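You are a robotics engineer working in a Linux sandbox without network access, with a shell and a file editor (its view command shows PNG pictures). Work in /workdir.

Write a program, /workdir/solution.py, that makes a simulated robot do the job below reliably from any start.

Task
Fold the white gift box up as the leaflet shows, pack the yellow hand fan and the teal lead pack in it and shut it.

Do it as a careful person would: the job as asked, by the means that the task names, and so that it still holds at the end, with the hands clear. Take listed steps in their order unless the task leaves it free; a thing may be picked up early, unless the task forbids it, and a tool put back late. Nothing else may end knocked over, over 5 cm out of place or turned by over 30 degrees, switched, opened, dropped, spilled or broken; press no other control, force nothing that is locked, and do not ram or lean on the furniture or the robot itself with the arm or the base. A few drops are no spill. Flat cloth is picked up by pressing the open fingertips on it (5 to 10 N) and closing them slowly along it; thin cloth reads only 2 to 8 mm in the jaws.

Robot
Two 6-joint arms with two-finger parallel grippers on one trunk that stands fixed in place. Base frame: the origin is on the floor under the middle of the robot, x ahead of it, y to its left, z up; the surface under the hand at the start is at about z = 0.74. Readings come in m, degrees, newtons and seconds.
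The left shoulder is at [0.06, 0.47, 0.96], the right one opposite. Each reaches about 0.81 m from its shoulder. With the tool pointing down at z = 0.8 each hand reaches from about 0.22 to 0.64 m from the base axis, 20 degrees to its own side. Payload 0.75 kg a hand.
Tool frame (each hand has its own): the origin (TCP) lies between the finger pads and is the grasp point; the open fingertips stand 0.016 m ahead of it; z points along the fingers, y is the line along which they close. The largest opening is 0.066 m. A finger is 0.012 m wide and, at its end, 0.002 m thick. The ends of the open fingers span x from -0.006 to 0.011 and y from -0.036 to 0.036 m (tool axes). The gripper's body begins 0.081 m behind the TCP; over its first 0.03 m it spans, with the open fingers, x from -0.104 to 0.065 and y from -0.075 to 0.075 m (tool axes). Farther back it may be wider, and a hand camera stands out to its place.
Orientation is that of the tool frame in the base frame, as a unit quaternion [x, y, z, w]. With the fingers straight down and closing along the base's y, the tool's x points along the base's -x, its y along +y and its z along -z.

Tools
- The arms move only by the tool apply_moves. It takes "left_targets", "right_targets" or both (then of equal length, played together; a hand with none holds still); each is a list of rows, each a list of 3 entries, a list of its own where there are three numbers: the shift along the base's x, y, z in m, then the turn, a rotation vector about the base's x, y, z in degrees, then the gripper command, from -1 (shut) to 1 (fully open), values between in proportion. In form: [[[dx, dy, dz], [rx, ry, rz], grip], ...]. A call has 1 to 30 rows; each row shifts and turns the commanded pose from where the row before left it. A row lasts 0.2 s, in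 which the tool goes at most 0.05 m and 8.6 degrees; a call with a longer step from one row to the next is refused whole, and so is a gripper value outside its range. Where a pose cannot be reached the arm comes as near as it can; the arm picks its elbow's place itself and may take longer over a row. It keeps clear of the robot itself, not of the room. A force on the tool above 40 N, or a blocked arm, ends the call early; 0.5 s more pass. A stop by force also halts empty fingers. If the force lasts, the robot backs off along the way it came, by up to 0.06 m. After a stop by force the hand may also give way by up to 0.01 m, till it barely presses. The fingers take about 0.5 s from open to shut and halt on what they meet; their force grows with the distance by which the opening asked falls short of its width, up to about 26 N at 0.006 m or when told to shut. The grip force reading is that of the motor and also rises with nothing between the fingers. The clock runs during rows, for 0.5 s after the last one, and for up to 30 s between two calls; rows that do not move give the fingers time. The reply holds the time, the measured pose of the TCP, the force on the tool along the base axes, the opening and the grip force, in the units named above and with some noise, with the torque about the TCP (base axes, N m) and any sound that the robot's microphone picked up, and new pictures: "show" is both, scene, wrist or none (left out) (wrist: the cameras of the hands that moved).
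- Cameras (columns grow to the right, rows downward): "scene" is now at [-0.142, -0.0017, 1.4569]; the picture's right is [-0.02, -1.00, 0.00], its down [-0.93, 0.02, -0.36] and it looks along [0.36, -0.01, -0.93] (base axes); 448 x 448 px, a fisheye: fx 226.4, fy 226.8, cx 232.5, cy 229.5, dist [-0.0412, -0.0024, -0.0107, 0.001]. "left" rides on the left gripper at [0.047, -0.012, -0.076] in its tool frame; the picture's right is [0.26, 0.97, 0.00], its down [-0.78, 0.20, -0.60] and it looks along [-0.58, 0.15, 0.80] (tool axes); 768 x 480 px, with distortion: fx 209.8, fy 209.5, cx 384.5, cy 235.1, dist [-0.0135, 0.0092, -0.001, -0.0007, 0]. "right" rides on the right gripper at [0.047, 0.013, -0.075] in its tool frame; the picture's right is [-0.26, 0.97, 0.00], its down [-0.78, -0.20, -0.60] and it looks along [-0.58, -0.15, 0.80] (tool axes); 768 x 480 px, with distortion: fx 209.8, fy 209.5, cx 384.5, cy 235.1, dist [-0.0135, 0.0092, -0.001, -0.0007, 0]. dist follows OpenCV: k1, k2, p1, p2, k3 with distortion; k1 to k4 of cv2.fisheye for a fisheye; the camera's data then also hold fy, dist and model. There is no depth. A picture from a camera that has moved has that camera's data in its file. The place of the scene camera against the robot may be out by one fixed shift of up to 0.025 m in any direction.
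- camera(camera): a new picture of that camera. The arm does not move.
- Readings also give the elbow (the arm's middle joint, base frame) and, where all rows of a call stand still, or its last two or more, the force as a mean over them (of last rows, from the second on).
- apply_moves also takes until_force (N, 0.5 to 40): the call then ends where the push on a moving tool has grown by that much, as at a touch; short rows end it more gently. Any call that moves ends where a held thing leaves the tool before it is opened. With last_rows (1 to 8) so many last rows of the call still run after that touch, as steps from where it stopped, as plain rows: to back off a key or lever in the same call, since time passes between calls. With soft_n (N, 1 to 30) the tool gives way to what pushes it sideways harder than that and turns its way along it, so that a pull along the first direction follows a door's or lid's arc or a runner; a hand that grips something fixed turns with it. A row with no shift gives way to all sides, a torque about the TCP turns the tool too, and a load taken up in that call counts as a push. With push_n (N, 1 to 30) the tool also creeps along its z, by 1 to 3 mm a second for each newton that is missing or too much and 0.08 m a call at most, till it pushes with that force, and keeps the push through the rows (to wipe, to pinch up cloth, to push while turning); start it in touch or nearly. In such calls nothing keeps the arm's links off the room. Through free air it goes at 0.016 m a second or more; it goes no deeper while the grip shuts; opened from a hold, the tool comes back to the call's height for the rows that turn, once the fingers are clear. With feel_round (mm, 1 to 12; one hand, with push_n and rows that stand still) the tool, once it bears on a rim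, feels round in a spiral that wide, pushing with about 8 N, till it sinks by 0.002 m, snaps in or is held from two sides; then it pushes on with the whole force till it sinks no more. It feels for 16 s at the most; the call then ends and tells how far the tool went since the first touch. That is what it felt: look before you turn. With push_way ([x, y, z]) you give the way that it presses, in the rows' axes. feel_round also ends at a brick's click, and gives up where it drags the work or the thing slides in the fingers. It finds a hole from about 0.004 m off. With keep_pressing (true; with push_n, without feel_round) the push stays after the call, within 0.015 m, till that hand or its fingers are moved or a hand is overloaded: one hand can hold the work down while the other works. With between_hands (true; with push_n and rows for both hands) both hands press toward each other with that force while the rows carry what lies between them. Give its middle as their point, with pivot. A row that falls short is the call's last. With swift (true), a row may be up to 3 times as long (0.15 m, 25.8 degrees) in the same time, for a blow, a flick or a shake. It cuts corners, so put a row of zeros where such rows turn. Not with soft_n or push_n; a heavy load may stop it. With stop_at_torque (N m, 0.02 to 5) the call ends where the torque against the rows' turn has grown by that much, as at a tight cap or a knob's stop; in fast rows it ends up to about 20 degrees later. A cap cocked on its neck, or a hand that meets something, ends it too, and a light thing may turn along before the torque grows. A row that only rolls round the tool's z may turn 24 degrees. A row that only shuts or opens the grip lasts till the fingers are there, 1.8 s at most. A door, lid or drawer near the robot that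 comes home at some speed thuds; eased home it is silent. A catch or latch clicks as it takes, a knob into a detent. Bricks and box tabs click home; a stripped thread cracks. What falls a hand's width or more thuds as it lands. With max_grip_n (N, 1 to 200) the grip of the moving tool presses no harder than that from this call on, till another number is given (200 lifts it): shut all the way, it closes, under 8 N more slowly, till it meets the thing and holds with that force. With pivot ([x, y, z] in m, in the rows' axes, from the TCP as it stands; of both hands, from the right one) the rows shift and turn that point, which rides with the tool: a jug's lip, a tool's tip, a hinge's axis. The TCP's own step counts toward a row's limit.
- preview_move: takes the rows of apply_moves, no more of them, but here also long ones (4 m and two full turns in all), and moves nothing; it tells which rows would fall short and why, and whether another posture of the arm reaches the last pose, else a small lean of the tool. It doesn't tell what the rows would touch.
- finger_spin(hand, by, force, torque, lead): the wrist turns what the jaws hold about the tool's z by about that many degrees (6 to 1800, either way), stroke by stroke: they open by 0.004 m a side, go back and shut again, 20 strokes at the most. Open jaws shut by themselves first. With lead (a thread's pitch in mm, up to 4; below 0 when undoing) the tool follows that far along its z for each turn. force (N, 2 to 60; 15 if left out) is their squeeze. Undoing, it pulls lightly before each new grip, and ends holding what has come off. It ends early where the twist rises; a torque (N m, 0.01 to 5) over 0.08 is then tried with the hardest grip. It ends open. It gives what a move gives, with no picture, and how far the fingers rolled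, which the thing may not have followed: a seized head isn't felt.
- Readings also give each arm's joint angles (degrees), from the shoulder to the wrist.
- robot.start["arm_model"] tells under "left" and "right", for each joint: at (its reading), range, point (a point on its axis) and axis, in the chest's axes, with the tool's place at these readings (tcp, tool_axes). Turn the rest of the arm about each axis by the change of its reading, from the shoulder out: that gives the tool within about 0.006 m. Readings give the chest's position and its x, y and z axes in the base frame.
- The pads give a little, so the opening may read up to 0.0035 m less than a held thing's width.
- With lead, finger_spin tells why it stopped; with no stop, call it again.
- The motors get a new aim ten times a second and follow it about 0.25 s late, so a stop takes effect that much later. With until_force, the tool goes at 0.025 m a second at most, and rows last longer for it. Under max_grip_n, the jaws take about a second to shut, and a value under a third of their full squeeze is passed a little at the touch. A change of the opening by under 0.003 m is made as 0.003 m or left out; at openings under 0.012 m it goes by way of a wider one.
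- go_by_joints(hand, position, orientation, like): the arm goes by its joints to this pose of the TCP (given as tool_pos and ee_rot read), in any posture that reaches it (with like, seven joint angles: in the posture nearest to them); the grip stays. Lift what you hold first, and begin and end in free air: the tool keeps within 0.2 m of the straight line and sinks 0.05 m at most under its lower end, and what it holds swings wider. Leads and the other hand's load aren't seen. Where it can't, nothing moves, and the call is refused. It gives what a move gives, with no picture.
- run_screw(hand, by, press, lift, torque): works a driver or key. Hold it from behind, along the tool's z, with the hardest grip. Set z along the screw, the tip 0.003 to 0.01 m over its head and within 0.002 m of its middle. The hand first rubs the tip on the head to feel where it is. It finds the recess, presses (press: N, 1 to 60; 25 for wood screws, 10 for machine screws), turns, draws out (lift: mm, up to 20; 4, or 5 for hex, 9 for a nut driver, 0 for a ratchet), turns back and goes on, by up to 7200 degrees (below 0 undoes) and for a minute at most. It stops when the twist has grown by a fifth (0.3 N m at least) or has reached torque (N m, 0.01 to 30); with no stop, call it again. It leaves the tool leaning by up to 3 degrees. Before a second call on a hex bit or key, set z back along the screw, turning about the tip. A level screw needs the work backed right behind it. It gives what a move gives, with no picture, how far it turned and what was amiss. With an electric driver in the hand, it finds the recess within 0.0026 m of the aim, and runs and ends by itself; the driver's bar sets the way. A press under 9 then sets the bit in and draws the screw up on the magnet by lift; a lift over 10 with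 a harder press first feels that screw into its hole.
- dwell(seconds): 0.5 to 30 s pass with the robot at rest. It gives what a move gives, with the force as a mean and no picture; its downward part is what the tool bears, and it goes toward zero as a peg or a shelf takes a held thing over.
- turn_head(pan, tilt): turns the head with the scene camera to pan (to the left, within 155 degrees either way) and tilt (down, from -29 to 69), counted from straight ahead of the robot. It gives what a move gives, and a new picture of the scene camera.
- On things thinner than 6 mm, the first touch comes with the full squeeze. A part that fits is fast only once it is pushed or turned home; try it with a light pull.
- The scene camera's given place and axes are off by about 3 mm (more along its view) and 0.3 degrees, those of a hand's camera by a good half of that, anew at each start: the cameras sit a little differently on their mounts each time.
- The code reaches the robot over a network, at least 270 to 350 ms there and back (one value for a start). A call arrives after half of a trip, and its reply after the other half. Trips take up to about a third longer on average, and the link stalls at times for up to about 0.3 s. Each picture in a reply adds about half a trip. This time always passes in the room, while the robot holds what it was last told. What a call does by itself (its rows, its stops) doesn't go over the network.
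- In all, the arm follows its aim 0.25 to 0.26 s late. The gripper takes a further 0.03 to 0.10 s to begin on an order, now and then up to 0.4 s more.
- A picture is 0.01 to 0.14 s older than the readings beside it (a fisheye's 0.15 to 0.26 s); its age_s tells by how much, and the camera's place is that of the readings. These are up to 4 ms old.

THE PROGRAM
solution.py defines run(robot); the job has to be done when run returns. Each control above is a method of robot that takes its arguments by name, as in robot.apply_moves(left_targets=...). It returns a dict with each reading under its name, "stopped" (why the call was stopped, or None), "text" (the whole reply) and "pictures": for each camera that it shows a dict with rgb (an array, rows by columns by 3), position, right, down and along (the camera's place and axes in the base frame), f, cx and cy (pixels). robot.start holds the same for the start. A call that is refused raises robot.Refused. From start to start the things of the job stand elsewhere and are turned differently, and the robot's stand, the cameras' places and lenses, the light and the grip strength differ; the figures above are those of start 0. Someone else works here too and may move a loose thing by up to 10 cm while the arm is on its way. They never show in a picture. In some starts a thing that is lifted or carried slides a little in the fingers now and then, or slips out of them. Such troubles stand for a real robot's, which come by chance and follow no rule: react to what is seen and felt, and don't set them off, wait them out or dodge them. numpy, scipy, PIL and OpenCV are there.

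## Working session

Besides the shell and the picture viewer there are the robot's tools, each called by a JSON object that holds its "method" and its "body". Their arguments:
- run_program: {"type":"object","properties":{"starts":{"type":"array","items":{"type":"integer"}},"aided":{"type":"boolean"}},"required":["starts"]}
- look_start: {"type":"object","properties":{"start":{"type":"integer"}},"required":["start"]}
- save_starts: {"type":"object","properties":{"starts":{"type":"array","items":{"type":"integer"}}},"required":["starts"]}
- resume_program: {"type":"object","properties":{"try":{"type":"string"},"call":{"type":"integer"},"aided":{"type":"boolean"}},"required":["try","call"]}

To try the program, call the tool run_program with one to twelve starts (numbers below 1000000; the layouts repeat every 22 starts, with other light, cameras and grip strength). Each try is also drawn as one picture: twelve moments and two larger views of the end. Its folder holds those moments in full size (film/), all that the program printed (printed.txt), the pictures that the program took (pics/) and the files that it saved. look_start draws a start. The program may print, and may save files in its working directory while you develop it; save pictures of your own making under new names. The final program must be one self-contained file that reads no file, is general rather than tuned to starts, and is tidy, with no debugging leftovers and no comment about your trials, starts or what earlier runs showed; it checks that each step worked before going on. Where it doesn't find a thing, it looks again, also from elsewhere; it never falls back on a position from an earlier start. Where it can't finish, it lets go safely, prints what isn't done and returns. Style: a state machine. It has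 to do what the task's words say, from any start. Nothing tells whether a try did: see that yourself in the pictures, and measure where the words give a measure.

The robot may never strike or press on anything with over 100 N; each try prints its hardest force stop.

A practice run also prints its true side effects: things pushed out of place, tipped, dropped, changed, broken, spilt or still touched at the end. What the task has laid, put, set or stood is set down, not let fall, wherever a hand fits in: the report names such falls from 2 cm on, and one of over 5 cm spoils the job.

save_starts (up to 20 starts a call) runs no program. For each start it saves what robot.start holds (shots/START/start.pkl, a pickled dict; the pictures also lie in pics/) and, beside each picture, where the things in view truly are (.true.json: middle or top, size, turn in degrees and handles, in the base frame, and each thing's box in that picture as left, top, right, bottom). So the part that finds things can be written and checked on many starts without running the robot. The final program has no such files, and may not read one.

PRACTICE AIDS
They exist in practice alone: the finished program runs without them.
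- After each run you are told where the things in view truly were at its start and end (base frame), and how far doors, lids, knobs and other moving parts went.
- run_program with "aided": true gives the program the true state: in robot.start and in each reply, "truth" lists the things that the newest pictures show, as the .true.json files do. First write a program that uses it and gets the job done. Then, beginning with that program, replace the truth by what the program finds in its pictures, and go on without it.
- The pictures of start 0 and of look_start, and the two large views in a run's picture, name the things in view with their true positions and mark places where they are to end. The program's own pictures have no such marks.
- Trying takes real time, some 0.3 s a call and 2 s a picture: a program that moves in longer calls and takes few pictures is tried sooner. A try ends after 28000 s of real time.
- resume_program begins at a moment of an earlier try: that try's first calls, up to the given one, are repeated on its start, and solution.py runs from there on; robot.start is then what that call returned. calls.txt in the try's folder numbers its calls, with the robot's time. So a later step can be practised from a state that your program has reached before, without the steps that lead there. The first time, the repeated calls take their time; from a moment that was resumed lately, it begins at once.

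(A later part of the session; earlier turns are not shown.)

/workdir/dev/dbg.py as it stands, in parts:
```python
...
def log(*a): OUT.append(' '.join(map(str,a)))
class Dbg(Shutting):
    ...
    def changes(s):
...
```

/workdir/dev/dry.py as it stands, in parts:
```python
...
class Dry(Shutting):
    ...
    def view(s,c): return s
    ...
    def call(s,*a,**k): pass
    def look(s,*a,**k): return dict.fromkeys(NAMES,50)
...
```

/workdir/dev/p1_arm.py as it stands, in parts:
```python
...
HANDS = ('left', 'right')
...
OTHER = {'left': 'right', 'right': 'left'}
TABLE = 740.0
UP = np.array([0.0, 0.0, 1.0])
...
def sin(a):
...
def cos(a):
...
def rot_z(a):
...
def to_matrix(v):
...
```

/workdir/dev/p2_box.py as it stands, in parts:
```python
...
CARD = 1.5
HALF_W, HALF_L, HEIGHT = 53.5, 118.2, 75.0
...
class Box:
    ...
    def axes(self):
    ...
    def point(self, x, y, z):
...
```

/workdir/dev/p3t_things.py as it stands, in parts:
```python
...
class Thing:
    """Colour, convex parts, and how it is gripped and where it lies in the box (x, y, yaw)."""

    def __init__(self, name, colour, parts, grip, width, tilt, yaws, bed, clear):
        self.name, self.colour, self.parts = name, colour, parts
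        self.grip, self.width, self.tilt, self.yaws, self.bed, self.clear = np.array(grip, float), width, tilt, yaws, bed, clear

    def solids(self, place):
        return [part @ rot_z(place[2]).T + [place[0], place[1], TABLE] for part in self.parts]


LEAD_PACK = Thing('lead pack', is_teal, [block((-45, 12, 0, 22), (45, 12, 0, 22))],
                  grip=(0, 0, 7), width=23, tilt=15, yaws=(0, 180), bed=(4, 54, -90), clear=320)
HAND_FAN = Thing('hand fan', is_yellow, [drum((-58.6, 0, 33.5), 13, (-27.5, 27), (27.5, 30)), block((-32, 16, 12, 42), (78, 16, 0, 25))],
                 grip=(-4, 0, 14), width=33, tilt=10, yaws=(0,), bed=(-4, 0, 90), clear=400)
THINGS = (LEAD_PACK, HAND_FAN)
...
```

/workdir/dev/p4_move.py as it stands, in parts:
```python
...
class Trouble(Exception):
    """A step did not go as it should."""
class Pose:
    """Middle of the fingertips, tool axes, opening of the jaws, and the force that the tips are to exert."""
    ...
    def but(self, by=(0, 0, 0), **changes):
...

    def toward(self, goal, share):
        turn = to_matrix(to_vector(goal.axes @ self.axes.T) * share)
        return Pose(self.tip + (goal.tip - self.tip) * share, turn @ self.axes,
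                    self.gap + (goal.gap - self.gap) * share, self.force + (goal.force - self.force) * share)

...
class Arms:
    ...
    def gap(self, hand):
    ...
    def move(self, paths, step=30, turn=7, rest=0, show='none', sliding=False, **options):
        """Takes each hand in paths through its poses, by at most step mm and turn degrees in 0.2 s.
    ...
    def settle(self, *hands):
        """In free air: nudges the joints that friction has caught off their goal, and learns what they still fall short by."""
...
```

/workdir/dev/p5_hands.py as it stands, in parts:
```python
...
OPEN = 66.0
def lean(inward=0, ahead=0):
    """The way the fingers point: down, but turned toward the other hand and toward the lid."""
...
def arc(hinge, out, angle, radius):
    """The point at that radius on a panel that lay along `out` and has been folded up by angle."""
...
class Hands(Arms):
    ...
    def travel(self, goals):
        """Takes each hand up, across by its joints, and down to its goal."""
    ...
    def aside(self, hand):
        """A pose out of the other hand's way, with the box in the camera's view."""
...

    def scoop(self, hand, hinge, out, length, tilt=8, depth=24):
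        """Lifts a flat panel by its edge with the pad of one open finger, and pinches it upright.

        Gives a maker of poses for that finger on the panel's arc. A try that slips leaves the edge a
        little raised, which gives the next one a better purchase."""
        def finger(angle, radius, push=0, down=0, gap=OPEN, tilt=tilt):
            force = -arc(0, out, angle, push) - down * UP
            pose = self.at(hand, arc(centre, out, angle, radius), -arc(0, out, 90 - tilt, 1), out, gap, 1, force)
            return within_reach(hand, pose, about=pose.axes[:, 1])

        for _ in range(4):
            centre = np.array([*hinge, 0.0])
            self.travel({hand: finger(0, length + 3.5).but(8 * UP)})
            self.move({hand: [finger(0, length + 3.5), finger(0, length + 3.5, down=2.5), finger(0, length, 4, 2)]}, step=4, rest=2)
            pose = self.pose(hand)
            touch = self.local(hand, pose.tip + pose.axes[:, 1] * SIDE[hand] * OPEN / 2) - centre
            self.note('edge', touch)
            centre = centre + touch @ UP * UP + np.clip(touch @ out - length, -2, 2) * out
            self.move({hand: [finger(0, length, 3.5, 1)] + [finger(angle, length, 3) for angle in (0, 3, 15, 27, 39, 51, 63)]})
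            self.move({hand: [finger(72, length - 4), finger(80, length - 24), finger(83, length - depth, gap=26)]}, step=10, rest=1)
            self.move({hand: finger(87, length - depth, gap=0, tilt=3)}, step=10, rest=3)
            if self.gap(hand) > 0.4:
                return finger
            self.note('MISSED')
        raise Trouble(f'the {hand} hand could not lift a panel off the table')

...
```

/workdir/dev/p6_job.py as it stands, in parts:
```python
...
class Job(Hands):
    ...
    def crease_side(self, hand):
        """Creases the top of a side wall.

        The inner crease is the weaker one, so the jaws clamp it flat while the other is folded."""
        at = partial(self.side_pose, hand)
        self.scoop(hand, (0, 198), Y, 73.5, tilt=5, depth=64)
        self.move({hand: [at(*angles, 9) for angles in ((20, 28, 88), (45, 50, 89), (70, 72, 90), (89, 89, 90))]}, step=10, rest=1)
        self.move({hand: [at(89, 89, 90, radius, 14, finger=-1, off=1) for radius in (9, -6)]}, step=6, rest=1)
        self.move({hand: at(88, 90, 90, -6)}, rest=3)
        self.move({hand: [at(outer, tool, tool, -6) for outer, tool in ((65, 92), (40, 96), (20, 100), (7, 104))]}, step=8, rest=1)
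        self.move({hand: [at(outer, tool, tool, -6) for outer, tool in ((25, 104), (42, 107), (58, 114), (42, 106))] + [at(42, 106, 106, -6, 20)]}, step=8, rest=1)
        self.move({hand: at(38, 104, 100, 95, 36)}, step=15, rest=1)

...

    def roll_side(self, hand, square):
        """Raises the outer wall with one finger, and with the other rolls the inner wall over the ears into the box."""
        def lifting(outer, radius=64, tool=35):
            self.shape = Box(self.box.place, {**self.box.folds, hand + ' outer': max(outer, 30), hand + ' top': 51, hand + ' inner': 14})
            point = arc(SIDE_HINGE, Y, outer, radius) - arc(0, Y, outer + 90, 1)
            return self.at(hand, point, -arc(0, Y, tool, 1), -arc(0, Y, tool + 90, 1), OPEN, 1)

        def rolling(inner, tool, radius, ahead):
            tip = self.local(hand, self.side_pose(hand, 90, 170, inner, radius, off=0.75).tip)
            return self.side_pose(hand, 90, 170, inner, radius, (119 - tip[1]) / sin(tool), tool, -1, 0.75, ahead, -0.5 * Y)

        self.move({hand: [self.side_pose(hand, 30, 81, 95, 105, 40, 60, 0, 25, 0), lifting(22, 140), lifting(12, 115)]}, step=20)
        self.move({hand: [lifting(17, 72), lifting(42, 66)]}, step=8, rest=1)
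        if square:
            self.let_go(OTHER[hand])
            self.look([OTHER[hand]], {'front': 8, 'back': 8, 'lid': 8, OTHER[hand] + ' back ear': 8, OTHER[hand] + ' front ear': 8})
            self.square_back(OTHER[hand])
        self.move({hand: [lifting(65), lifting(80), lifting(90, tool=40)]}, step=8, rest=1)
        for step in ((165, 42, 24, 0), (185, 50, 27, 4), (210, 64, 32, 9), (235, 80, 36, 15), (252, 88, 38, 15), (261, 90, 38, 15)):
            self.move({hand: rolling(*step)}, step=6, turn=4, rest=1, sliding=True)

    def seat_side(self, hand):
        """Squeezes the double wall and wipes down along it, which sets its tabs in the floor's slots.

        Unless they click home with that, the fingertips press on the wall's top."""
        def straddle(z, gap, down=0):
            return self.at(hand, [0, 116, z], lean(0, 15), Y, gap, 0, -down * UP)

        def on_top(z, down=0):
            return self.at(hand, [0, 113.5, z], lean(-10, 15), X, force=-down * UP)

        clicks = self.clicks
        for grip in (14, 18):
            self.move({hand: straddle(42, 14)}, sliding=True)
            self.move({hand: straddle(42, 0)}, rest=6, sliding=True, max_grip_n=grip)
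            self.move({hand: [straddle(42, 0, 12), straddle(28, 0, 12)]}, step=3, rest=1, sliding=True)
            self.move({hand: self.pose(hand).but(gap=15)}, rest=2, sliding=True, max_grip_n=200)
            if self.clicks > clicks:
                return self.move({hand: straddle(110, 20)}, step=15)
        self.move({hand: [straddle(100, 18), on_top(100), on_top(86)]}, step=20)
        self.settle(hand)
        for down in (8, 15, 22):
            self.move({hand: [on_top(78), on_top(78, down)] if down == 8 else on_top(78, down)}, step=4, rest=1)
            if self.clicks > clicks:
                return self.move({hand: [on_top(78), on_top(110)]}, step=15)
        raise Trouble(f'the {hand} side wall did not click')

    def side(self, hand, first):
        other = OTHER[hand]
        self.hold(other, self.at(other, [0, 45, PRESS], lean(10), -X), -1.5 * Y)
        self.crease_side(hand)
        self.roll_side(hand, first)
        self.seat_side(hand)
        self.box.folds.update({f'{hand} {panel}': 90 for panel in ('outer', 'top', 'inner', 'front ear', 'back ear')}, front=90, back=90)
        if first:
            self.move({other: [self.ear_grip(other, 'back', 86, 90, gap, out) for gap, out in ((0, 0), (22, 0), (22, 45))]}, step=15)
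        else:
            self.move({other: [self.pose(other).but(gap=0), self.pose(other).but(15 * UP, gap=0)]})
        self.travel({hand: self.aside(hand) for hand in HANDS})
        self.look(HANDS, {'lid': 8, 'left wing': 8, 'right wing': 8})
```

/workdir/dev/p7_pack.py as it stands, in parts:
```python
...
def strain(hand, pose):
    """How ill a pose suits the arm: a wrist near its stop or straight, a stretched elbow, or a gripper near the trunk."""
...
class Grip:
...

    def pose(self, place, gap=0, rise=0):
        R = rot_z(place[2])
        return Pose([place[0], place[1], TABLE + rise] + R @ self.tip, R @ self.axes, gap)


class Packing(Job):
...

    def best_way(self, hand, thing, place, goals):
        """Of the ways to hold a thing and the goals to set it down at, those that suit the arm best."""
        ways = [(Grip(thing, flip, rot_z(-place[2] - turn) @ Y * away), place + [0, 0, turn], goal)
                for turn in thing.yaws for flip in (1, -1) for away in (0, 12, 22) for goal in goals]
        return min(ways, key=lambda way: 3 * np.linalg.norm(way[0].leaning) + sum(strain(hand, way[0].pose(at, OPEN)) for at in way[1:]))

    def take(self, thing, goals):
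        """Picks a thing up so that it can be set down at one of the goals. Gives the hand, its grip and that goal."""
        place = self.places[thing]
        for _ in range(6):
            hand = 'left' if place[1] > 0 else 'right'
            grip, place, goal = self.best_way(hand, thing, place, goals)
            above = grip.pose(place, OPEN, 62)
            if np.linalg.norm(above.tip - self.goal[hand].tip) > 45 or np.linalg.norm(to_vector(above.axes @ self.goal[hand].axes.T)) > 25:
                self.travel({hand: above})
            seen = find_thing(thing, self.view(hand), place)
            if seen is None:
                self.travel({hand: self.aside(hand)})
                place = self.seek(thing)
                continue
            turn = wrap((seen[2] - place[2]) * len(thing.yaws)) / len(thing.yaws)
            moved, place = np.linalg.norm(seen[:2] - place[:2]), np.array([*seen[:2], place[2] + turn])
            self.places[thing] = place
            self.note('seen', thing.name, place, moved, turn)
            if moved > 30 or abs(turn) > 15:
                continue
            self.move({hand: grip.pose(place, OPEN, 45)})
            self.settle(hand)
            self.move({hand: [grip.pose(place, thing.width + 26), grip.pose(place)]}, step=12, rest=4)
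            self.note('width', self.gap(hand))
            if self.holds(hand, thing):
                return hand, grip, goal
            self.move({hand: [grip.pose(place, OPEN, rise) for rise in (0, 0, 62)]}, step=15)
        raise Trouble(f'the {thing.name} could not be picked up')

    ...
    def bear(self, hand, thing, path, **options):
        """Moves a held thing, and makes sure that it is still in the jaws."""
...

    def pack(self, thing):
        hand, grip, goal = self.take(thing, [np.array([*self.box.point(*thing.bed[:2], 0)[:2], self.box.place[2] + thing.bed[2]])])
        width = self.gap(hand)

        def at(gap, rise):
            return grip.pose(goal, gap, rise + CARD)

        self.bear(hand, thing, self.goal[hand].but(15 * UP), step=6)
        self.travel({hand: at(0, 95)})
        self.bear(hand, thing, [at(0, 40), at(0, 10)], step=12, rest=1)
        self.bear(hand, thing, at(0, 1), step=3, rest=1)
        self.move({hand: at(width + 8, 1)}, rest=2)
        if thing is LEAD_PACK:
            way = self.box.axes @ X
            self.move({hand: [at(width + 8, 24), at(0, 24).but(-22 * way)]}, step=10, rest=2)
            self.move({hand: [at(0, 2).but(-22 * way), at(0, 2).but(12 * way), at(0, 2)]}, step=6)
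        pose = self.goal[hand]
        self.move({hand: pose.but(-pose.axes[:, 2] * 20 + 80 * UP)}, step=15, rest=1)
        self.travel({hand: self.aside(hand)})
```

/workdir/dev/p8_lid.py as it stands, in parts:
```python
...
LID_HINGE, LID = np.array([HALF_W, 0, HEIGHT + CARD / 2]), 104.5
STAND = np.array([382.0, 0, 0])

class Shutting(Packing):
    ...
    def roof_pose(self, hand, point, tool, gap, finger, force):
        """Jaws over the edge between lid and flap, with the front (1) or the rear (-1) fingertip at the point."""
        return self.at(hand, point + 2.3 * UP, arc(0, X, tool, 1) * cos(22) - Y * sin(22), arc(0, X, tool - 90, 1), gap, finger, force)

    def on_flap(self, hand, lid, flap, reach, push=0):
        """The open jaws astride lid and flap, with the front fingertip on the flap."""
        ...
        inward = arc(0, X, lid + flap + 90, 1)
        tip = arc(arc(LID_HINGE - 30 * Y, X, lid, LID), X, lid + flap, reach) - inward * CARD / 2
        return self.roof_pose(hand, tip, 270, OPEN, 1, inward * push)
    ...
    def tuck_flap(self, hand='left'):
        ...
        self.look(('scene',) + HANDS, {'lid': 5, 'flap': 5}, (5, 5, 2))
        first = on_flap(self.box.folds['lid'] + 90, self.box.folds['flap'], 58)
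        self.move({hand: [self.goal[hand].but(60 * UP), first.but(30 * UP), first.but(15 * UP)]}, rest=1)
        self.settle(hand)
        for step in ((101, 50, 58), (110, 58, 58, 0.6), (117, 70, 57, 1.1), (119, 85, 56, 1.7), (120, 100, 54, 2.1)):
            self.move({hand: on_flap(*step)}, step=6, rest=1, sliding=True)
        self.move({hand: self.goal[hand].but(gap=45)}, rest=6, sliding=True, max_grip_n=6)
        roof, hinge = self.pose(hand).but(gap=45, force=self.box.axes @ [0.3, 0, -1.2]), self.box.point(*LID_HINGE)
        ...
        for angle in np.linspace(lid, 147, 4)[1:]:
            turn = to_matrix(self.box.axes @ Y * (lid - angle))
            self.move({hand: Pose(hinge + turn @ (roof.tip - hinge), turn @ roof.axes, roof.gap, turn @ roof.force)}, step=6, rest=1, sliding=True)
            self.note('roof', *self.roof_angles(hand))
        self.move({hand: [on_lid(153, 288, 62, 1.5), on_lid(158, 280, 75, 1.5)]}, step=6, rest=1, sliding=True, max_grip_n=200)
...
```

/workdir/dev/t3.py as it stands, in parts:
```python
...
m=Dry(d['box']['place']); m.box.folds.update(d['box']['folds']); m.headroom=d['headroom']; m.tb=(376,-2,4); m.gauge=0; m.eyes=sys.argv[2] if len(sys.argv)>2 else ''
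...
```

```bash
cd /workdir && cp -r dev dev_bak_072 && python3 - <<'E'
import re
def sub(f,a,b,n=1):
    s=open(f).read(); assert s.count(a)>=1,(f,a); open(f,'w').write(s.replace(a,b) if n==0 else s.replace(a,b,n))
# scoop push scale
sub('dev/p5_hands.py','def scoop(self, hand, hinge, out, length, tilt=8, depth=24):','def scoop(self, hand, hinge, out, length, tilt=8, depth=24, firm=1.0):')
sub('dev/p5_hands.py','force = -arc(0, out, angle, push) - down * UP','force = -arc(0, out, angle, push * firm) - down * UP')
sub('dev/p6_job.py','tilt=5, depth=64)','tilt=5, depth=64, firm=0.76)')
# ease the back wall
sub('dev/p6_job.py','''    def roll_side(self, hand, square):''','''    def ease_back(self, hand, angle):
        """Takes the weight off the ear that holds the box, and leans the back wall out, so that the side's top drops past it."""
        self.move({hand: self.pose(hand).but(gap=0, force=-2 * UP).turned(self.box.point(HALF_W, 0, 0), self.box.axes @ Y * angle)}, step=4, rest=1)

    def roll_side(self, hand, square):''')
sub('dev/p4_move.py','''    def toward(self, goal, share):''','''    def turned(self, centre, vector):
        R = to_matrix(vector)
        return Pose(centre + R @ (self.tip - centre), R @ self.axes, self.gap, R @ self.force)

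    def toward(self, goal, share):''')
s=open('dev/p6_job.py').read()
a=s.index('    def seat_side'); b=s.index('    def side(self')
s=s[:a]+'''    def seat_side(self, hand, first):
        """Squeezes the double wall and wipes down along it, which sets its tabs in the floor's slots."""
        def straddle(z, gap, down=0):
            return self.at(hand, [0, 116, z], lean(0, 15), Y, gap, 0, -down * UP)

        clicks = self.clicks
        for grip, ease in ((14, 3), (18, 2), (18, -2), (22, 3)):
            self.move({hand: straddle(42, 14)}, sliding=True)
            self.move({hand: straddle(42, 0)}, rest=6, sliding=True, max_grip_n=grip)
            if first:
                self.move({hand: straddle(42, 0, 4)}, sliding=True)
                self.ease_back(OTHER[hand], ease)
            self.move({hand: [straddle(42, 0, 12), straddle(28, 0, 12)]}, step=3, rest=1, sliding=True)
            self.move({hand: self.pose(hand).but(gap=15)}, rest=2, sliding=True, max_grip_n=200)
            if self.clicks > clicks:
                return self.move({hand: straddle(110, 20)}, step=15)
        raise Trouble(f'the {hand} side wall did not click')

'''+s[b:]
s=s.replace('self.seat_side(hand)','self.seat_side(hand, first)')
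open('dev/p6_job.py','w').write(s)
# things
sub('dev/p3t_things.py','''    """Colour, convex parts, and how it is gripped and where it lies in the box (x, y, yaw)."""

    def __init__(self, name, colour, parts, grip, width, tilt, yaws, bed, clear):
        self.name, self.colour, self.parts = name, colour, parts
        self.grip, self.width, self.tilt, self.yaws, self.bed, self.clear = np.array(grip, float), width, tilt, yaws, bed, clear
''','''    """Colour, convex parts, how it is gripped, and where (x, y, yaw), how high and how canted it is set in the box."""

    def __init__(self, name, colour, parts, grip, width, tilt, yaws, bed, prop, cant, clear):
        self.name, self.colour, self.parts, self.clear = name, colour, parts, clear
        self.grip, self.width, self.tilt, self.yaws = np.array(grip, float), width, tilt, yaws
        self.bed, self.prop, self.cant = bed, prop, cant
''')
sub('dev/p3t_things.py','tilt=15, yaws=(0, 180), bed=(4, 54, -90), clear=320','tilt=10, yaws=(0, 180), bed=(2, 56, 180), prop=3, cant=(-14, 0, 0), clear=320')
sub('dev/p3t_things.py','bed=(-4, 0, 90), clear=400','bed=(-2, -4, 90), prop=8, cant=(0, -11, 0), clear=400')
sub('dev/p7_pack.py','''    def pose(self, place, gap=0, rise=0):
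        R = rot_z(place[2])
        return Pose([place[0], place[1], TABLE + rise] + R @ self.tip, R @ self.axes, gap)''','''    def pose(self, place, gap=0, rise=0, cant=(0, 0, 0)):
        R = rot_z(place[2])
        return Pose([place[0], place[1], TABLE + rise] + R @ self.tip, R @ to_matrix(cant) @ self.axes, gap)''')
sub('dev/p7_pack.py','def best_way(self, hand, thing, place, goals):','def best_way(self, hand, thing, place, goals, cant):')
sub('dev/p7_pack.py','sum(strain(hand, way[0].pose(at, OPEN)) for at in way[1:]))','strain(hand, way[0].pose(way[1]))\n                   + strain(hand, way[0].pose(way[2], cant=cant)))')
sub('dev/p7_pack.py','def take(self, thing, goals):','def take(self, thing, goals, cant=(0, 0, 0)):')
sub('dev/p7_pack.py','self.best_way(hand, thing, place, goals)','self.best_way(hand, thing, place, goals, cant)')
s=open('dev/p7_pack.py').read()
a=s.index('    def pack(self')
s=s[:a]+'''    def pack(self, thing):
        bed = np.array([*self.box.point(*thing.bed[:2], 0)[:2], self.box.place[2] + thing.bed[2]])
        hand, grip, goal = self.take(thing, [bed], thing.cant)
        width = self.gap(hand)

        def at(gap, rise):
            return grip.pose(goal, gap, rise + CARD + thing.prop, thing.cant)

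        self.bear(hand, thing, self.goal[hand].but(15 * UP), step=6)
        self.travel({hand: at(0, 95)})
        self.bear(hand, thing, [at(0, 40), at(0, 10)], step=12, rest=1)
        self.bear(hand, thing, at(0, 0), step=3, rest=1)
        self.move({hand: at(width + 10, 0)}, rest=2)
        pose = self.goal[hand]
        self.move({hand: [pose.but(-pose.axes[:, 2] * 35), pose.but(-pose.axes[:, 2] * 35 + 65 * UP)]}, step=15, rest=1)
        self.travel({hand: self.aside(hand)})

'''
open('dev/p7_pack.py','w').write(s)
# lid
sub('dev/p8_lid.py','STAND = np.array([382.0, 0, 0])','STAND = np.array([374.0, 0, 0])')
sub('dev/p8_lid.py','point + 2.3 * UP, arc(0, X, tool, 1) * cos(22) - Y * sin(22)','point + 2.8 * UP, arc(0, X, tool, 1) * cos(27) - Y * sin(27)')
sub('dev/p8_lid.py','LID_HINGE - 30 * Y','LID_HINGE - 22 * Y',0)
sub('dev/p8_lid.py','''        first = on_flap(self.box.folds['lid'] + 90, self.box.folds['flap'], 58)
        self.move({hand: [self.goal[hand].but(60 * UP), first.but(30 * UP), first.but(15 * UP)]}, rest=1)
        self.settle(hand)
        for step in ((101, 50, 58), (110, 58, 58, 0.6), (117, 70, 57, 1.1), (119, 85, 56, 1.7), (120, 100, 54, 2.1)):
            self.move({hand: on_flap(*step)}, step=6, rest=1, sliding=True)
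''','''        rest = np.array([self.box.folds['lid'] + 90, self.box.folds['flap']])
        first = on_flap(*rest, 48)
        self.move({hand: [self.goal[hand].but(60 * UP), first.but(32 * UP), first.but(18 * UP)]}, rest=1)
        self.settle(hand)
        self.move({hand: first}, step=6)
        for *angles, reach, push in ((101, 50, 49, 0.3), (110, 58, 50, 0.6), (117, 70, 52, 1.1), (119, 85, 53, 1.7), (120, 100, 54, 2.1)):
            self.move({hand: on_flap(*np.maximum(angles, rest), reach, push)}, step=6, rest=1, sliding=True)
''')
sub('dev/p8_lid.py','''            turn = to_matrix(self.box.axes @ Y * (lid - angle))
            self.move({hand: Pose(hinge + turn @ (roof.tip - hinge), turn @ roof.axes, roof.gap, turn @ roof.force)}, step=6, rest=1, sliding=True)
''','''            self.move({hand: roof.turned(hinge, self.box.axes @ Y * (lid - angle))}, step=6, rest=1, sliding=True)
''')
E
grep -n "^==" runs/072_start33/dbg.txt; cat dev/t3.py | head -60; cat dev/dall
```

```text
1:== survey 0 t0
4:== clear_table 9 t18
23:== wings 27 t56
57:== back_wall 64 t147
81:== front_wall 91 t203
102:== ears back 115 t262
112:== ears front 127 t295
121:== squeeze_front_ears 139 t328
125:== side left True 145 t345
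162:== side right False 184 t436
193:== pack <<run_path>.Thing object at 0x7fca1fad0d70> 218 t515
206:== pack <<run_path>.Thing object at 0x7fca20313c50> 232 t551
218:== fold_wings 245 t581
222:== swing_lid 249 t595
237:== tuck_flap 264 t629
import sys
exec(open('/workdir/dev/dry.py').read().split("if __name__=='__main__':\n    a=sys")[0])
exec(open('/workdir/dev/st.py').read()); import base64; d=pickle.loads(base64.b64decode(STATE[0]))
m=Dry(d['box']['place']); m.box.folds.update(d['box']['folds']); m.headroom=d['headroom']; m.tb=(376,-2,4); m.gauge=0; m.eyes=sys.argv[2] if len(sys.argv)>2 else ''
m.goal={h:Pose(**g) for h,g in d['goal'].items()}; m.q={h:m.goal[h].joints(h) for h in HANDS}; m.shape=None; m.reply['left_ft_force']=0
if len(sys.argv)>3: m.only=list(map(int,sys.argv[3:]))
exec(open('/workdir/dev/%s.py'%sys.argv[1]).read()); body(m)
if m.ims: sheet(m.ims,5)
#!/bin/bash
# dall LAYOUTS STEPS : dry runs, two at a time
cd /workdir; echo $1 | tr ',' '\n' | xargs -P2 -I{} sh -c "OMP_NUM_THREADS=1 timeout 120 python3 dev/dry.py {} '$2' > /tmp/dry_{}.txt 2>&1"; for i in $(echo $1 | tr ',' ' '); do grep -v '^time' /tmp/dry_$i.txt | cut -c1-220; done
```

```bash
cd /workdir && cat dev/dry.py; cat > dev/b2.py <<'E'
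def body(m):
    S=m.stage
    S('pack',LEAD_PACK); S('pack',HAND_FAN)
    for i in range(4):
        m.call('dwell',seconds=1); m.view('scene'); log('   dwell',m.changes())
    S('fold_wings'); S('swing_lid'); S('tuck_flap')
    m.call('dwell',seconds=5); m.look(HANDS+('scene',))
E
./mr b2 072_start33 218; timeout 100 python3 dev/t3.py b2
```

```text
"""dry.py x,y,yaw|all step,step [eyes] [moves] : kinematic dry run, reports reach and clearance, draws the end pose of moves"""
import sys,os
exec(open(os.path.dirname(os.path.abspath(__file__))+'/viewer.py').read().split("if __name__")[0])
for f in('p5_hands','p6_job','p7_pack','p8_lid','dbg')+tuple(os.environ.get('X','').split()): exec(open(f'{D}/{f}.py').read())
LAY=[(365,-142,-29),(305,-15,-31),(312,18,4),(331,29,-7),(338,-105,30),(341,78,-24),(259,34,-14),(337,9,-9),(296,-35,-16),(299,-58,-15),(323,2,-30),(291,80,13),(318,58,-6),(332,-47,0),(254,22,5),(297,-46,2),(283,-63,-4),(281,18,-10),(287,-13,-6),(329,-56,24),(282,-70,-24),(286,-5,-23)]
TH=[((522,285,-55),(353,-448,29)),((439,250,139),(326,-320,-145)),((448,446,-15),(440,-285,-155)),((549,343,13),(421,-259,108)),((510,328,47),(312,-442,-11)),((553,484,107),(510,-275,-106)),((428,422,74),(420,-283,80)),((540,305,-92),(391,-346,-88)),((388,401,90),(542,-295,-152)),((451,248,-67),(295,-485,-116)),((339,397,154),(363,-354,-33)),((433,377,113),(486,-211,34)),((437,383,13),(570,-195,61)),((507,245,-12),(480,-331,77)),((250,371,147),(374,-389,-11)),((504,304,-79),(413,-484,146)),((380,341,-58),(405,-329,-14)),((514,338,-45),(490,-234,69)),((450,432,-149),(424,-341,107)),((431,339,126),(320,-406,152)),((406,406,-71),(278,-391,-70)),((312,425,110),(352,-410,-48))]
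def find_thing(t,m,near=None): return m.places[t]
class Dry(Shutting):
    def __init__(s,place):
        s.box=Box(place); s.clicks=0; s.ims=[]; s.t=0; s.n=0; s.eyes=''; s.only=None; s.headroom=120; s.shape=None; s.mute=False; s.near='right'; s.places={}
        s.goal={h:Pose([310,SIDE[h]*130+np.clip(place[1],-60,60),850],rot_x(-SIDE[h]*30)@rot_z(-SIDE[h]*50)@tool_axes(-UP,Y),66) for h in HANDS}; s.q={h:s.goal[h].joints(h) for h in HANDS}
        s.reply={'text':'click','stopped':None}
    def pose(s,h): return s.goal[h]
    def settle(s,*a): pass
    def stage(s,n,*a): getattr(s,n)(*a)
    def view(s,c): return s
    def holds(s,*a): return True
    def roof_angles(s,h): return 128,120
    def gap(s,h): return max(s.goal[h].gap,9)
    def felt(s,h): return s.goal[h].force
    def call(s,*a,**k): pass
    def look(s,*a,**k): return dict.fromkeys(NAMES,50)
    def move(s,paths,step=30,turn=7,rest=0,**k):
        tag=caller(); s.n+=1; s.clicks+=1; W={}; free='travel' in tag or 'let_go' in tag
        paths={h:p if isinstance(p,list) else [p] for h,p in paths.items()}
        B=box_solids(s.shape if s.shape and not free else s.box)
        for i in range(max(map(len,paths.values()))):
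            legs={h:(s.goal[h],p[min(i,len(p)-1)]) for h,p in paths.items()}
            n=1+int(max(max(np.linalg.norm(b.tip-a.tip)/step,np.linalg.norm(to_vector(b.axes@a.axes.T))/turn) for a,b in legs.values())); s.t+=n*.2
            for j in range(1,n+1):
                for h,(a,b) in legs.items():
                    s.goal[h]=a.toward(b,j/n); q=s.goal[h].joints(h,s.q[h])
                    if q is None: W[h+' UNREACH']=s.goal[h].tip; continue
                    if (q<JOINT_MIN).any() or (q>JOINT_MAX).any() or np.abs(q-s.q[h]).max()>60: W[h+' LIMIT']=q.round()
                    if q[4]<15: W[h+' singular']=min(W.get(h+' singular',99),round(q[4]))
                    if q[2]<30: W[h+' stretched']=round(q[2])
                    s.q[h]=q
                if (j==n or j%3==0) and not s.mute:
                    S={h:hand_solids(s.goal[h],h) for h in HANDS}
                    hits=[('L'+a,'R'+b,d) for a,b,d in near(S['left'],S['right'],24)]
                    for h in paths:
                        hits+=[(h[0]+a,b,d) for a,b,d in near(S[h],ROOM,22) if not(b=='table' and(a[0]=='f' or d>12))]
                        if free: hits+=[(h[0]+a,b,d) for a,b,d in near(S[h],B,3) if not(a[0]=='f' and b=='floor')]
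                    for a,b,d in hits: W[a+'/'+b]=min(W.get(a+'/'+b,99),d)
        s.t+=0.9+rest*.2
        for h in HANDS if not s.mute else():
            for a,b,d in near(hand_solids(s.goal[h],h),B,5):
                if a[0]!='f' or a=='fore' or (d<.01 and os.environ.get('F')): W[h[0]+a+'/'+b]=d
        if W and not s.mute: print(' ',s.n,tag,str(W).replace("'",'').replace('array',''))
        if(s.only is None and not free) or s.n in(s.only or()): s.ims+=[draw(s.shape if s.shape and not free else s.box,s.goal,s.box.axes@EYES[e],text='%d %s'%(s.n,tag),size=(260,240),scale=.6) for e in s.eyes if not s.mute]
        if free: s.shape=None
        return True
if __name__=='__main__':
    a=sys.argv[1]
    for place in LAY if a=='all' else [LAY[int(i)] for i in a.split(',')]:
        m=Dry(place); m.places=dict(zip((HAND_FAN,LEAD_PACK),np.array(TH[LAY.index(place)],float))); m.eyes=sys.argv[3] if len(sys.argv)>3 else ''; print(LAY.index(place),place)
        if len(sys.argv)>4: m.only=list(map(int,sys.argv[4:]))
        for step in sys.argv[2].split(','): m.mute=step[0]=='_'; eval('m.'+step.lstrip('_').replace(';',',')+('' if step[-1]==')' else '()'))
    print('time',round(m.t))
    if m.ims: sheet(m.ims,5 if len(m.eyes)==1 else 6 if len(m.eyes)==3 else 4)
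look<look 515.2Traceback (most recent call last):
  File "/workdir/dev/t3.py", line 7, in <module>
    exec(open('/workdir/dev/%s.py'%sys.argv[1]).read()); body(m)
                                                         ~~~~^^^
  File "<string>", line 3, in body
  File "<string>", line 15, in stage
  File "<string>", line 122, in pack
  File "<string>", line 54, in take
KeyError: <__main__.Thing object at 0x7f5aa6d6f4d0>
```

```bash
cd /workdir && sed -i "s/^if len(sys.argv)>3: m.only/m.places={t:d['places'][t.name] for t in THINGS}; m.changes=lambda:''\nif len(sys.argv)>3: m.only/" dev/t3.py && timeout 100 python3 dev/t3.py b2
```

```text
(no output)
```

```bash
cd /workdir && time timeout 400 python3 -u dev/t3.py b2
```

```text
real	0m3.946s
user	0m2.808s
sys	0m0.127s
```

{"method": "resume_program", "body": {"try": "072_start33", "call": 218, "aided": true}}

```text
start 33: the program ran to its end; ended at 687 s after 79 calls; force stops 0; side effects: none; picture: runs/073_start33/film.png
truly, at the start (base frame, m): white gift box middle [0.291, 0.08, 0.741], turned -77.0 degrees; yellow hand fan middle [0.433, 0.377, 0.774], turned 113.0 degrees; white gift box inside top [0.295, 0.081, 0.742], turned -77.0 degrees; teal lead pack middle [0.486, -0.211, 0.751], turned 34.0 degrees; white gift box left lid wing middle [0.435, 0.256, 0.741], turned to 0.0 degrees (shut 90.0, open 0.0); white gift box left back ear middle [0.346, 0.236, 0.741], turned to 0.0 degrees (shut 90.0, open 0.0); white gift box lid middle [0.467, 0.121, 0.741], turned to -0.0 degrees (shut 90.0, open 0.0); white gift box back wall middle [0.38, 0.101, 0.741], turned to -0.0 degrees (shut 90.0, open 0.0); white gift box right outer wall middle [0.327, -0.072, 0.741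], turned to -0.0 degrees (shut 90.0, open 0.0); white gift box right front ear middle [0.236, -0.077, 0.741], turned to -0.0 degrees (shut 90.0, open 0.0); white gift box left outer wall middle [0.255, 0.232, 0.741], turned to -0.0 degrees (shut 90.0, open 0.0); white gift box right wall top middle [0.336, -0.111, 0.741], turned to 0.0 degrees (shut 90.0, open 0.0); white gift box left wall top middle [0.246, 0.27, 0.741], turned to 0.0 degrees (shut 90.0, open 0.0); white gift box tuck flap middle [0.551, 0.141, 0.741], turned to -0.0 degrees (shut 90.0, open 0.0); white gift box right inner wall middle [0.345, -0.149, 0.741], turned to 0.0 degrees (shut 90.0, open 0.0); white gift box left inner wall middle [0.237, 0.309, 0.741], turned to 0.0 degrees (shut 90.0, open 0.0)
truly, at the end (base frame, m): white gift box middle [0.333, 0.021, 0.741], turned -83.0 degrees; yellow hand fan middle [0.326, 0.022, 0.786], turned 97.0 degrees; white gift box inside top [0.337, 0.022, 0.742], turned -83.0 degrees; teal lead pack middle [0.324, 0.075, 0.753], turned 5.0 degrees; white gift box left lid wing middle [0.34, 0.128, 0.864], turned to 101.1 degrees (shut 90.0, open 0.0); white gift box right lid wing middle [0.365, -0.079, 0.864], turned to 102.3 degrees (shut 90.0, open 0.0); white gift box left wall top middle [0.319, 0.137, 0.816], turned to 86.8 degrees (shut 90.0, open 0.0); white gift box right wall top middle [0.347, -0.094, 0.816], turned to 95.6 degrees (shut 90.0, open 0.0); white gift box tuck flap middle [0.34, 0.022, 0.929], turned to 65.9 degrees (shut 90.0, open 0.0); white gift box left outer wall middle [0.319, 0.139, 0.779], turned to 89.6 degrees (shut 90.0, open 0.0); white gift box lid middle [0.38, 0.027, 0.868], turned to 8.9 degrees (shut 90.0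, open 0.0); white gift box right outer wall middle [0.347, -0.096, 0.779], turned to 89.7 degrees (shut 90.0, open 0.0); white gift box right inner wall middle [0.347, -0.091, 0.779], turned to 83.8 degrees (shut 90.0, open 0.0); white gift box back wall middle [0.387, 0.028, 0.779], turned to 89.1 degrees (shut 90.0, open 0.0); white gift box front wall middle [0.28, 0.015, 0.778], turned to 89.6 degrees (shut 90.0, open 0.0); gift box leaflet middle [0.712, 0.063, 0.873], turned -92.0 degrees
truly, parts that move: white gift box left lid wing turns from 90 (shut) to 0 (open) degrees: 0 at the start, 0 to 172 on the way, 101.1 at the end; white gift box left back ear turns from 90 (shut) to 0 (open) degrees: 0 at the start, -73.5 to 153.3 on the way, 89.5 at the end; white gift box lid turns from 90 (shut) to 0 (open) degrees: -0 at the start, -140 to 48.1 on the way, 8.9 at the end; white gift box back wall turns from 90 (shut) to 0 (open) degrees: -0 at the start, -0 to 165.2 on the way, 89.1 at the end; white gift box right outer wall turns from 90 (shut) to 0 (open) degrees: -0 at the start, -0.4 to 90.3 on the way, 89.7 at the end; white gift box right front ear turns from 90 (shut) to 0 (open) degrees: -0 at the start, -74.5 to 160.1 on the way, 89.5 at the end; white gift box left outer wall turns from 90 (shut) to 0 (open) degrees: -0 at the start, -0.1 to 90.3 on the way, 89.6 at the end; white gift box right wall top turns from 90 (shut) to 0 (open) degrees: 0 at the start, -3.3 to 96.5 on the way, 95.6 at the end
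n297 real 288 (333, 21, 7.0, 0) back=89 flap=66 front=90 lbe=90 lfe=90 li=93 lo=90 lt=87 lw=101 lid=9 rbe=90 rfe=90 ri=84 ro=90 rt=96 rw=102
```

```bash
cd /workdir && cut -c1-190 runs/073_start33/dbg.txt; cat runs/073_start33/printed.txt
```

```text
== pack <<run_path>.Thing object at 0x7f0c46ec4ec0> 218 t516
  . seen lead pack [ 422.1 -375.2  179. ] 2.156138236535877 -0.960000000000008
#222 take<pack r e[0 1 0] | 
#223 take<pack r e[ 2  1 -1] w22.6 | pack=(422,-374,751,0,0)
  . width 22.599999999999998
#224 bear<pack r e[ 1  2 -3] w22.6 | pack=(421,-375,764,0,1)
#225 travel<pack | pack=(382,56,853,5,14)
#226 bear<pack r e[-1 -1 -3] w22.6 | pack=(382,57,765,5,14)
#227 bear<pack r e[-1  0 -2] w22.6 | pack=(381,57,755,5,14)
#228 pack<stage r e[-1  0 -2] | pack=(381,60,753,4,0)
#229 pack<stage r e[-1 -1 -2] | pack=(381,56,753,3,0)
== pack <<run_path>.Thing object at 0x7f0c4772b890> 230 t544
  . seen hand fan [419.2 454.1 179.6] 1.1848075923693944 -0.4000000000000057
#233 take<pack l e[ 0 -2  0] | 
#234 take<pack l e[-1 -1  0] w33.7 | fan=(411,457,774,-179,1)
  . width 33.7
#235 bear<pack l e[-2 -1 -3] w33.7 | fan=(410,457,786,-179,1)
#236 travel<pack | fan=(387,-3,877,96,11)
#238 bear<pack l e[ 2  1 -1] w33.7 | fan=(387,-2,795,96,11)
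#239 bear<pack l e[2 1 0] w33.7 | fan=(386,-2,786,96,11)
#240 pack<stage l e[2 1 0] | 
#241 pack<stage l e[ 1  1 -4] | 
   dwell 
   dwell 
   dwell 
   dwell 
== fold_wings 250 t582
#252 fold_wings<stage l e[ 2  5 -1] w4.1 r e[ 3  4 -2] w3.3 | back=91 box=(389,5,4.0,0) fan=(384,-1,786,96,11) lid=-70 pack=(383,57,753,3,0) rw=172
#253 fold_wings<stage l e[ 3  4 -1] w4.1 r e[ 4  5 -1] w3.3 | box=(377,4,1.0,0) fan=(371,-1,786,93,11) pack=(373,57,753,-1,0)
#254 fold_wings<stage l e[ 4  5 -1] w4.1 r e[5 5 0] w3.3 | box=(377,5,1.0,0) fan=(372,-1,786,93,11) lid=-37 pack=(374,58,753,-1,0)
== swing_lid 254 t597
#255 unclamp_wi<swing_lid l e[-1  0  1] | box=(376,7,0.0,0) fan=(370,1,786,92,11) pack=(373,60,753,-1,0)
  look 257 t600 [378.   4.   0.] err [-1.   0.   0.5] 359 lid=-35/-36(8)
#258 swing_lid<stage l e[-2  0 -1] | box=(375,7,0.0,0) fan=(370,2,786,92,11) lw=102 pack=(372,60,753,-1,0)
#259 swing_lid<stage l e[ 1  1 -4] w1.1 | box=(374,7,0.0,1) fan=(369,2,787,92,11) pack=(372,61,754,-2,1)
#260 unclamp_wi<swing_lid r e[0 0 0] | box=(376,8,0.0,0) fan=(369,2,786,92,11) pack=(373,61,753,-1,0) rw=104
#261 swing_lid<stage r e[0 1 0] | fan=(370,2,786,92,11)
#262 swing_lid<stage r e[-1  1 -4] | box=(375,8,1.0,0) fan=(369,2,786,92,11) flap=2 lid=-39 pack=(372,61,754,-1,0)
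#263 swing_lid<stage l e[ 2 -1 -1] w1.1 | box=(376,7,0.0,0) fan=(370,1,786,91,11) flap=18 lid=-16 pack=(373,60,754,-1,0)
#264 swing_lid<stage l e[ 1 -1  0] w1.1 | box=(377,7,0.0,0) fan=(370,1,786,91,12) flap=45 lid=7 pack=(374,60,754,-2,0)
#265 swing_lid<stage l e[ 1  0 -1] w1.1 | fan=(371,1,786,91,11) flap=71 lid=21 pack=(375,60,753,-2,0)
#266 swing_lid<stage l e[ 0  0 -2] w1.1 | box=(379,6,-1.0,0) fan=(372,0,786,90,11) flap=92 lid=31 pack=(377,59,753,-3,0)
#267 swing_lid<stage l e[-1  0 -3] w1.1 | box=(378,6,-1.0,0) flap=68 lid=24
#268 swing_lid<stage l e[-1  0 -3] w1.1 | fan=(371,0,786,90,11) flap=52 lid=17 pack=(376,59,753,-2,0)
#269 swing_lid<stage l e[ 2  0 -2] | flap=46 lid=9
== tuck_flap 269 t631
  look 272 t631 [379.   2.  -2.] err [-2.1 -0.7 -0.5] 334 lid=8/9(21) flap=49/46(21)
#273 tuck_flap<stage l e[ 3  1 -5] | ri=84 rt=96
#274 settle<tuck_flap l e[3 1 1] | 
#275 tuck_flap<stage l e[ 2  0 -2] | flap=49
#276 tuck_flap<stage l e[ 0 -1  2] | lid=12
#277 tuck_flap<stage l e[1 0 1] | lid=24
#278 tuck_flap<stage l e[1 1 1] | flap=53 lid=35
#279 tuck_flap<stage l e[ 1  2 -3] | flap=69 lid=41
#280 tuck_flap<stage l e[ 3  5 -4] | back=88 fan=(372,0,786,90,11) flap=92 lid=46
#281 tuck_flap<stage l e[ 7  4 -4] | back=86 flap=110
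  . roof 122.59218552121 119.73724915626472
#282 tuck_flap<stage l e[2 0 3] | fan=(371,0,786,90,11) lid=48
  . roof 127.53122333695792 119.97348452668139
#283 tuck_flap<stage l e[4 0 7] | flap=113
  . roof 132.06631749340198 120.3726696155228
#284 tuck_flap<stage l e[ 7 -1 16] | fan=(372,0,786,90,11)
  . roof 132.36533569293576 120.87093633367536
#285 tuck_flap<stage l e[13  5 15] | back=91 box=(364,11,6.0,1) fan=(357,5,786,97,11) flap=98 lid=44 pack=(356,64,754,4,1)
#286 tuck_flap<stage r e[ 0 -1 -2] | box=(359,12,8.0,1) fan=(352,6,786,100,11) pack=(348,65,753,7,1)
#287 tuck_flap<stage l e[18  1 21] | box=(359,12,8.0,0) fan=(353,6,786,99,11) flap=94 pack=(348,64,753,7,0)
#288 tuck_flap<stage l e[23 -1 32] | box=(358,12,8.0,0)
#289 tuck_flap<stage l e[24 -1 37] | flap=96
#290 tuck_flap<stage l e[24  0 37] | fan=(352,7,786,99,11)
#292 tuck_flap<stage l e[ 2  2 -1] | box=(341,17,11.0,0) fan=(335,14,786,102,11) flap=76 lid=39 pack=(328,70,753,9,0)
#293 travel<tuck_flap | box=(333,21,7.0,0) fan=(326,22,786,97,11) flap=66 lid=9 pack=(324,75,753,5,0) rw=102
  look 297 t686 [367.  21.   5.] err [30.6  3.2 -2.2] 179 
n297 real 288 (333, 21, 7.0, 0) back=89 flap=66 front=90 lbe=90 lfe=90 li=93 lo=90 lt=87 lw=101 lid=9 rbe=90 rfe=90 ri=84 ro=90 rt=96 rw=102
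```

```bash
cd /workdir && ls runs/073_start33/film runs/073_start33/pics | head -50; sed -n 60,72p runs/073_start33/calls.txt | cut -c1-200; grep -n "roof" -B8 runs/072_start33/dbg.txt | cut -c1-150 | tail -32
```

```text
runs/073_start33/film:
00_0s.png
01_38s.png
02_65s.png
03_105s.png
04_152s.png
05_195s.png
06_282s.png
07_356s.png
08_492s.png
09_582s.png
10_632s.png
11_687s.png

runs/073_start33/pics:
261_right.json
261_right.png
265_right.json
265_right.png
277_left.json
277_left.png
289_scene.json
289_scene.png
291_scene.json
291_scene.png
293_scene.json
293_scene.png
295_scene.json
295_scene.png
301_scene.json
301_scene.png
302_left.json
302_left.png
315_scene.json
315_scene.png
316_left.json
316_left.png
317_right.json
317_right.png
341_left.json
341_left.png
342_right.json
342_right.png
343_scene.json
343_scene.png
60 137.1 s apply_moves
61 139.5 s apply_moves
62 141.3 s apply_moves
63 144.4 s apply_moves
64 147.0 s apply_moves
65 149.0 s apply_moves
66 152.1 s apply_moves
67 155.3 s apply_moves
68 157.5 s apply_moves
69 159.9 s apply_moves
70 162.8 s apply_moves
71 164.6 s apply_moves
72 167.6 s apply_moves
239-#268 tuck_flap<stage l e[ 2  1 15] | fan=(381,0,778,90,4) rt=96
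240-#269 settle<tuck_flap l e[ 2  2 -6] | fan=(381,-1,779,90,6)
241-#270 tuck_flap<stage l e[0 0 4] | box=(385,1,-1.0,0) fan=(381,0,778,90,5) lid=11
242-#271 tuck_flap<stage l e[-1  1  4] | fan=(381,-1,779,90,5) flap=49 lid=23 pack=(413,55,753,100,0)
243-#272 tuck_flap<stage l e[2 2 3] | fan=(381,0,778,90,4) flap=56 lid=32
244-#273 tuck_flap<stage l e[3 3 0] | fan=(381,-1,779,90,5) flap=74 lid=37
245-#274 tuck_flap<stage l e[ 6  7 -1] | back=89 fan=(381,-1,778,90,5) flap=98 lid=39
246-#275 tuck_flap<stage l e[10  7 -2] | back=87 box=(386,0,-1.0,0) fan=(381,-2,779,90,7) flap=113 lid=37
247:  . roof 118.94640455294525 120.12441043154762
248-#276 tuck_flap<stage l e[2 1 4] | fan=(381,-1,779,90,6) lid=42
249:  . roof 124.78616278622349 119.10349319835217
250-#277 tuck_flap<stage l e[1 2 4] | fan=(381,0,778,90,5) lid=51
251:  . roof 134.26852417137187 119.7874408789578
252-#278 tuck_flap<stage l e[1 2 4] | fan=(382,0,778,90,4) lid=60
253:  . roof 143.23656406651608 120.20577327669824
```

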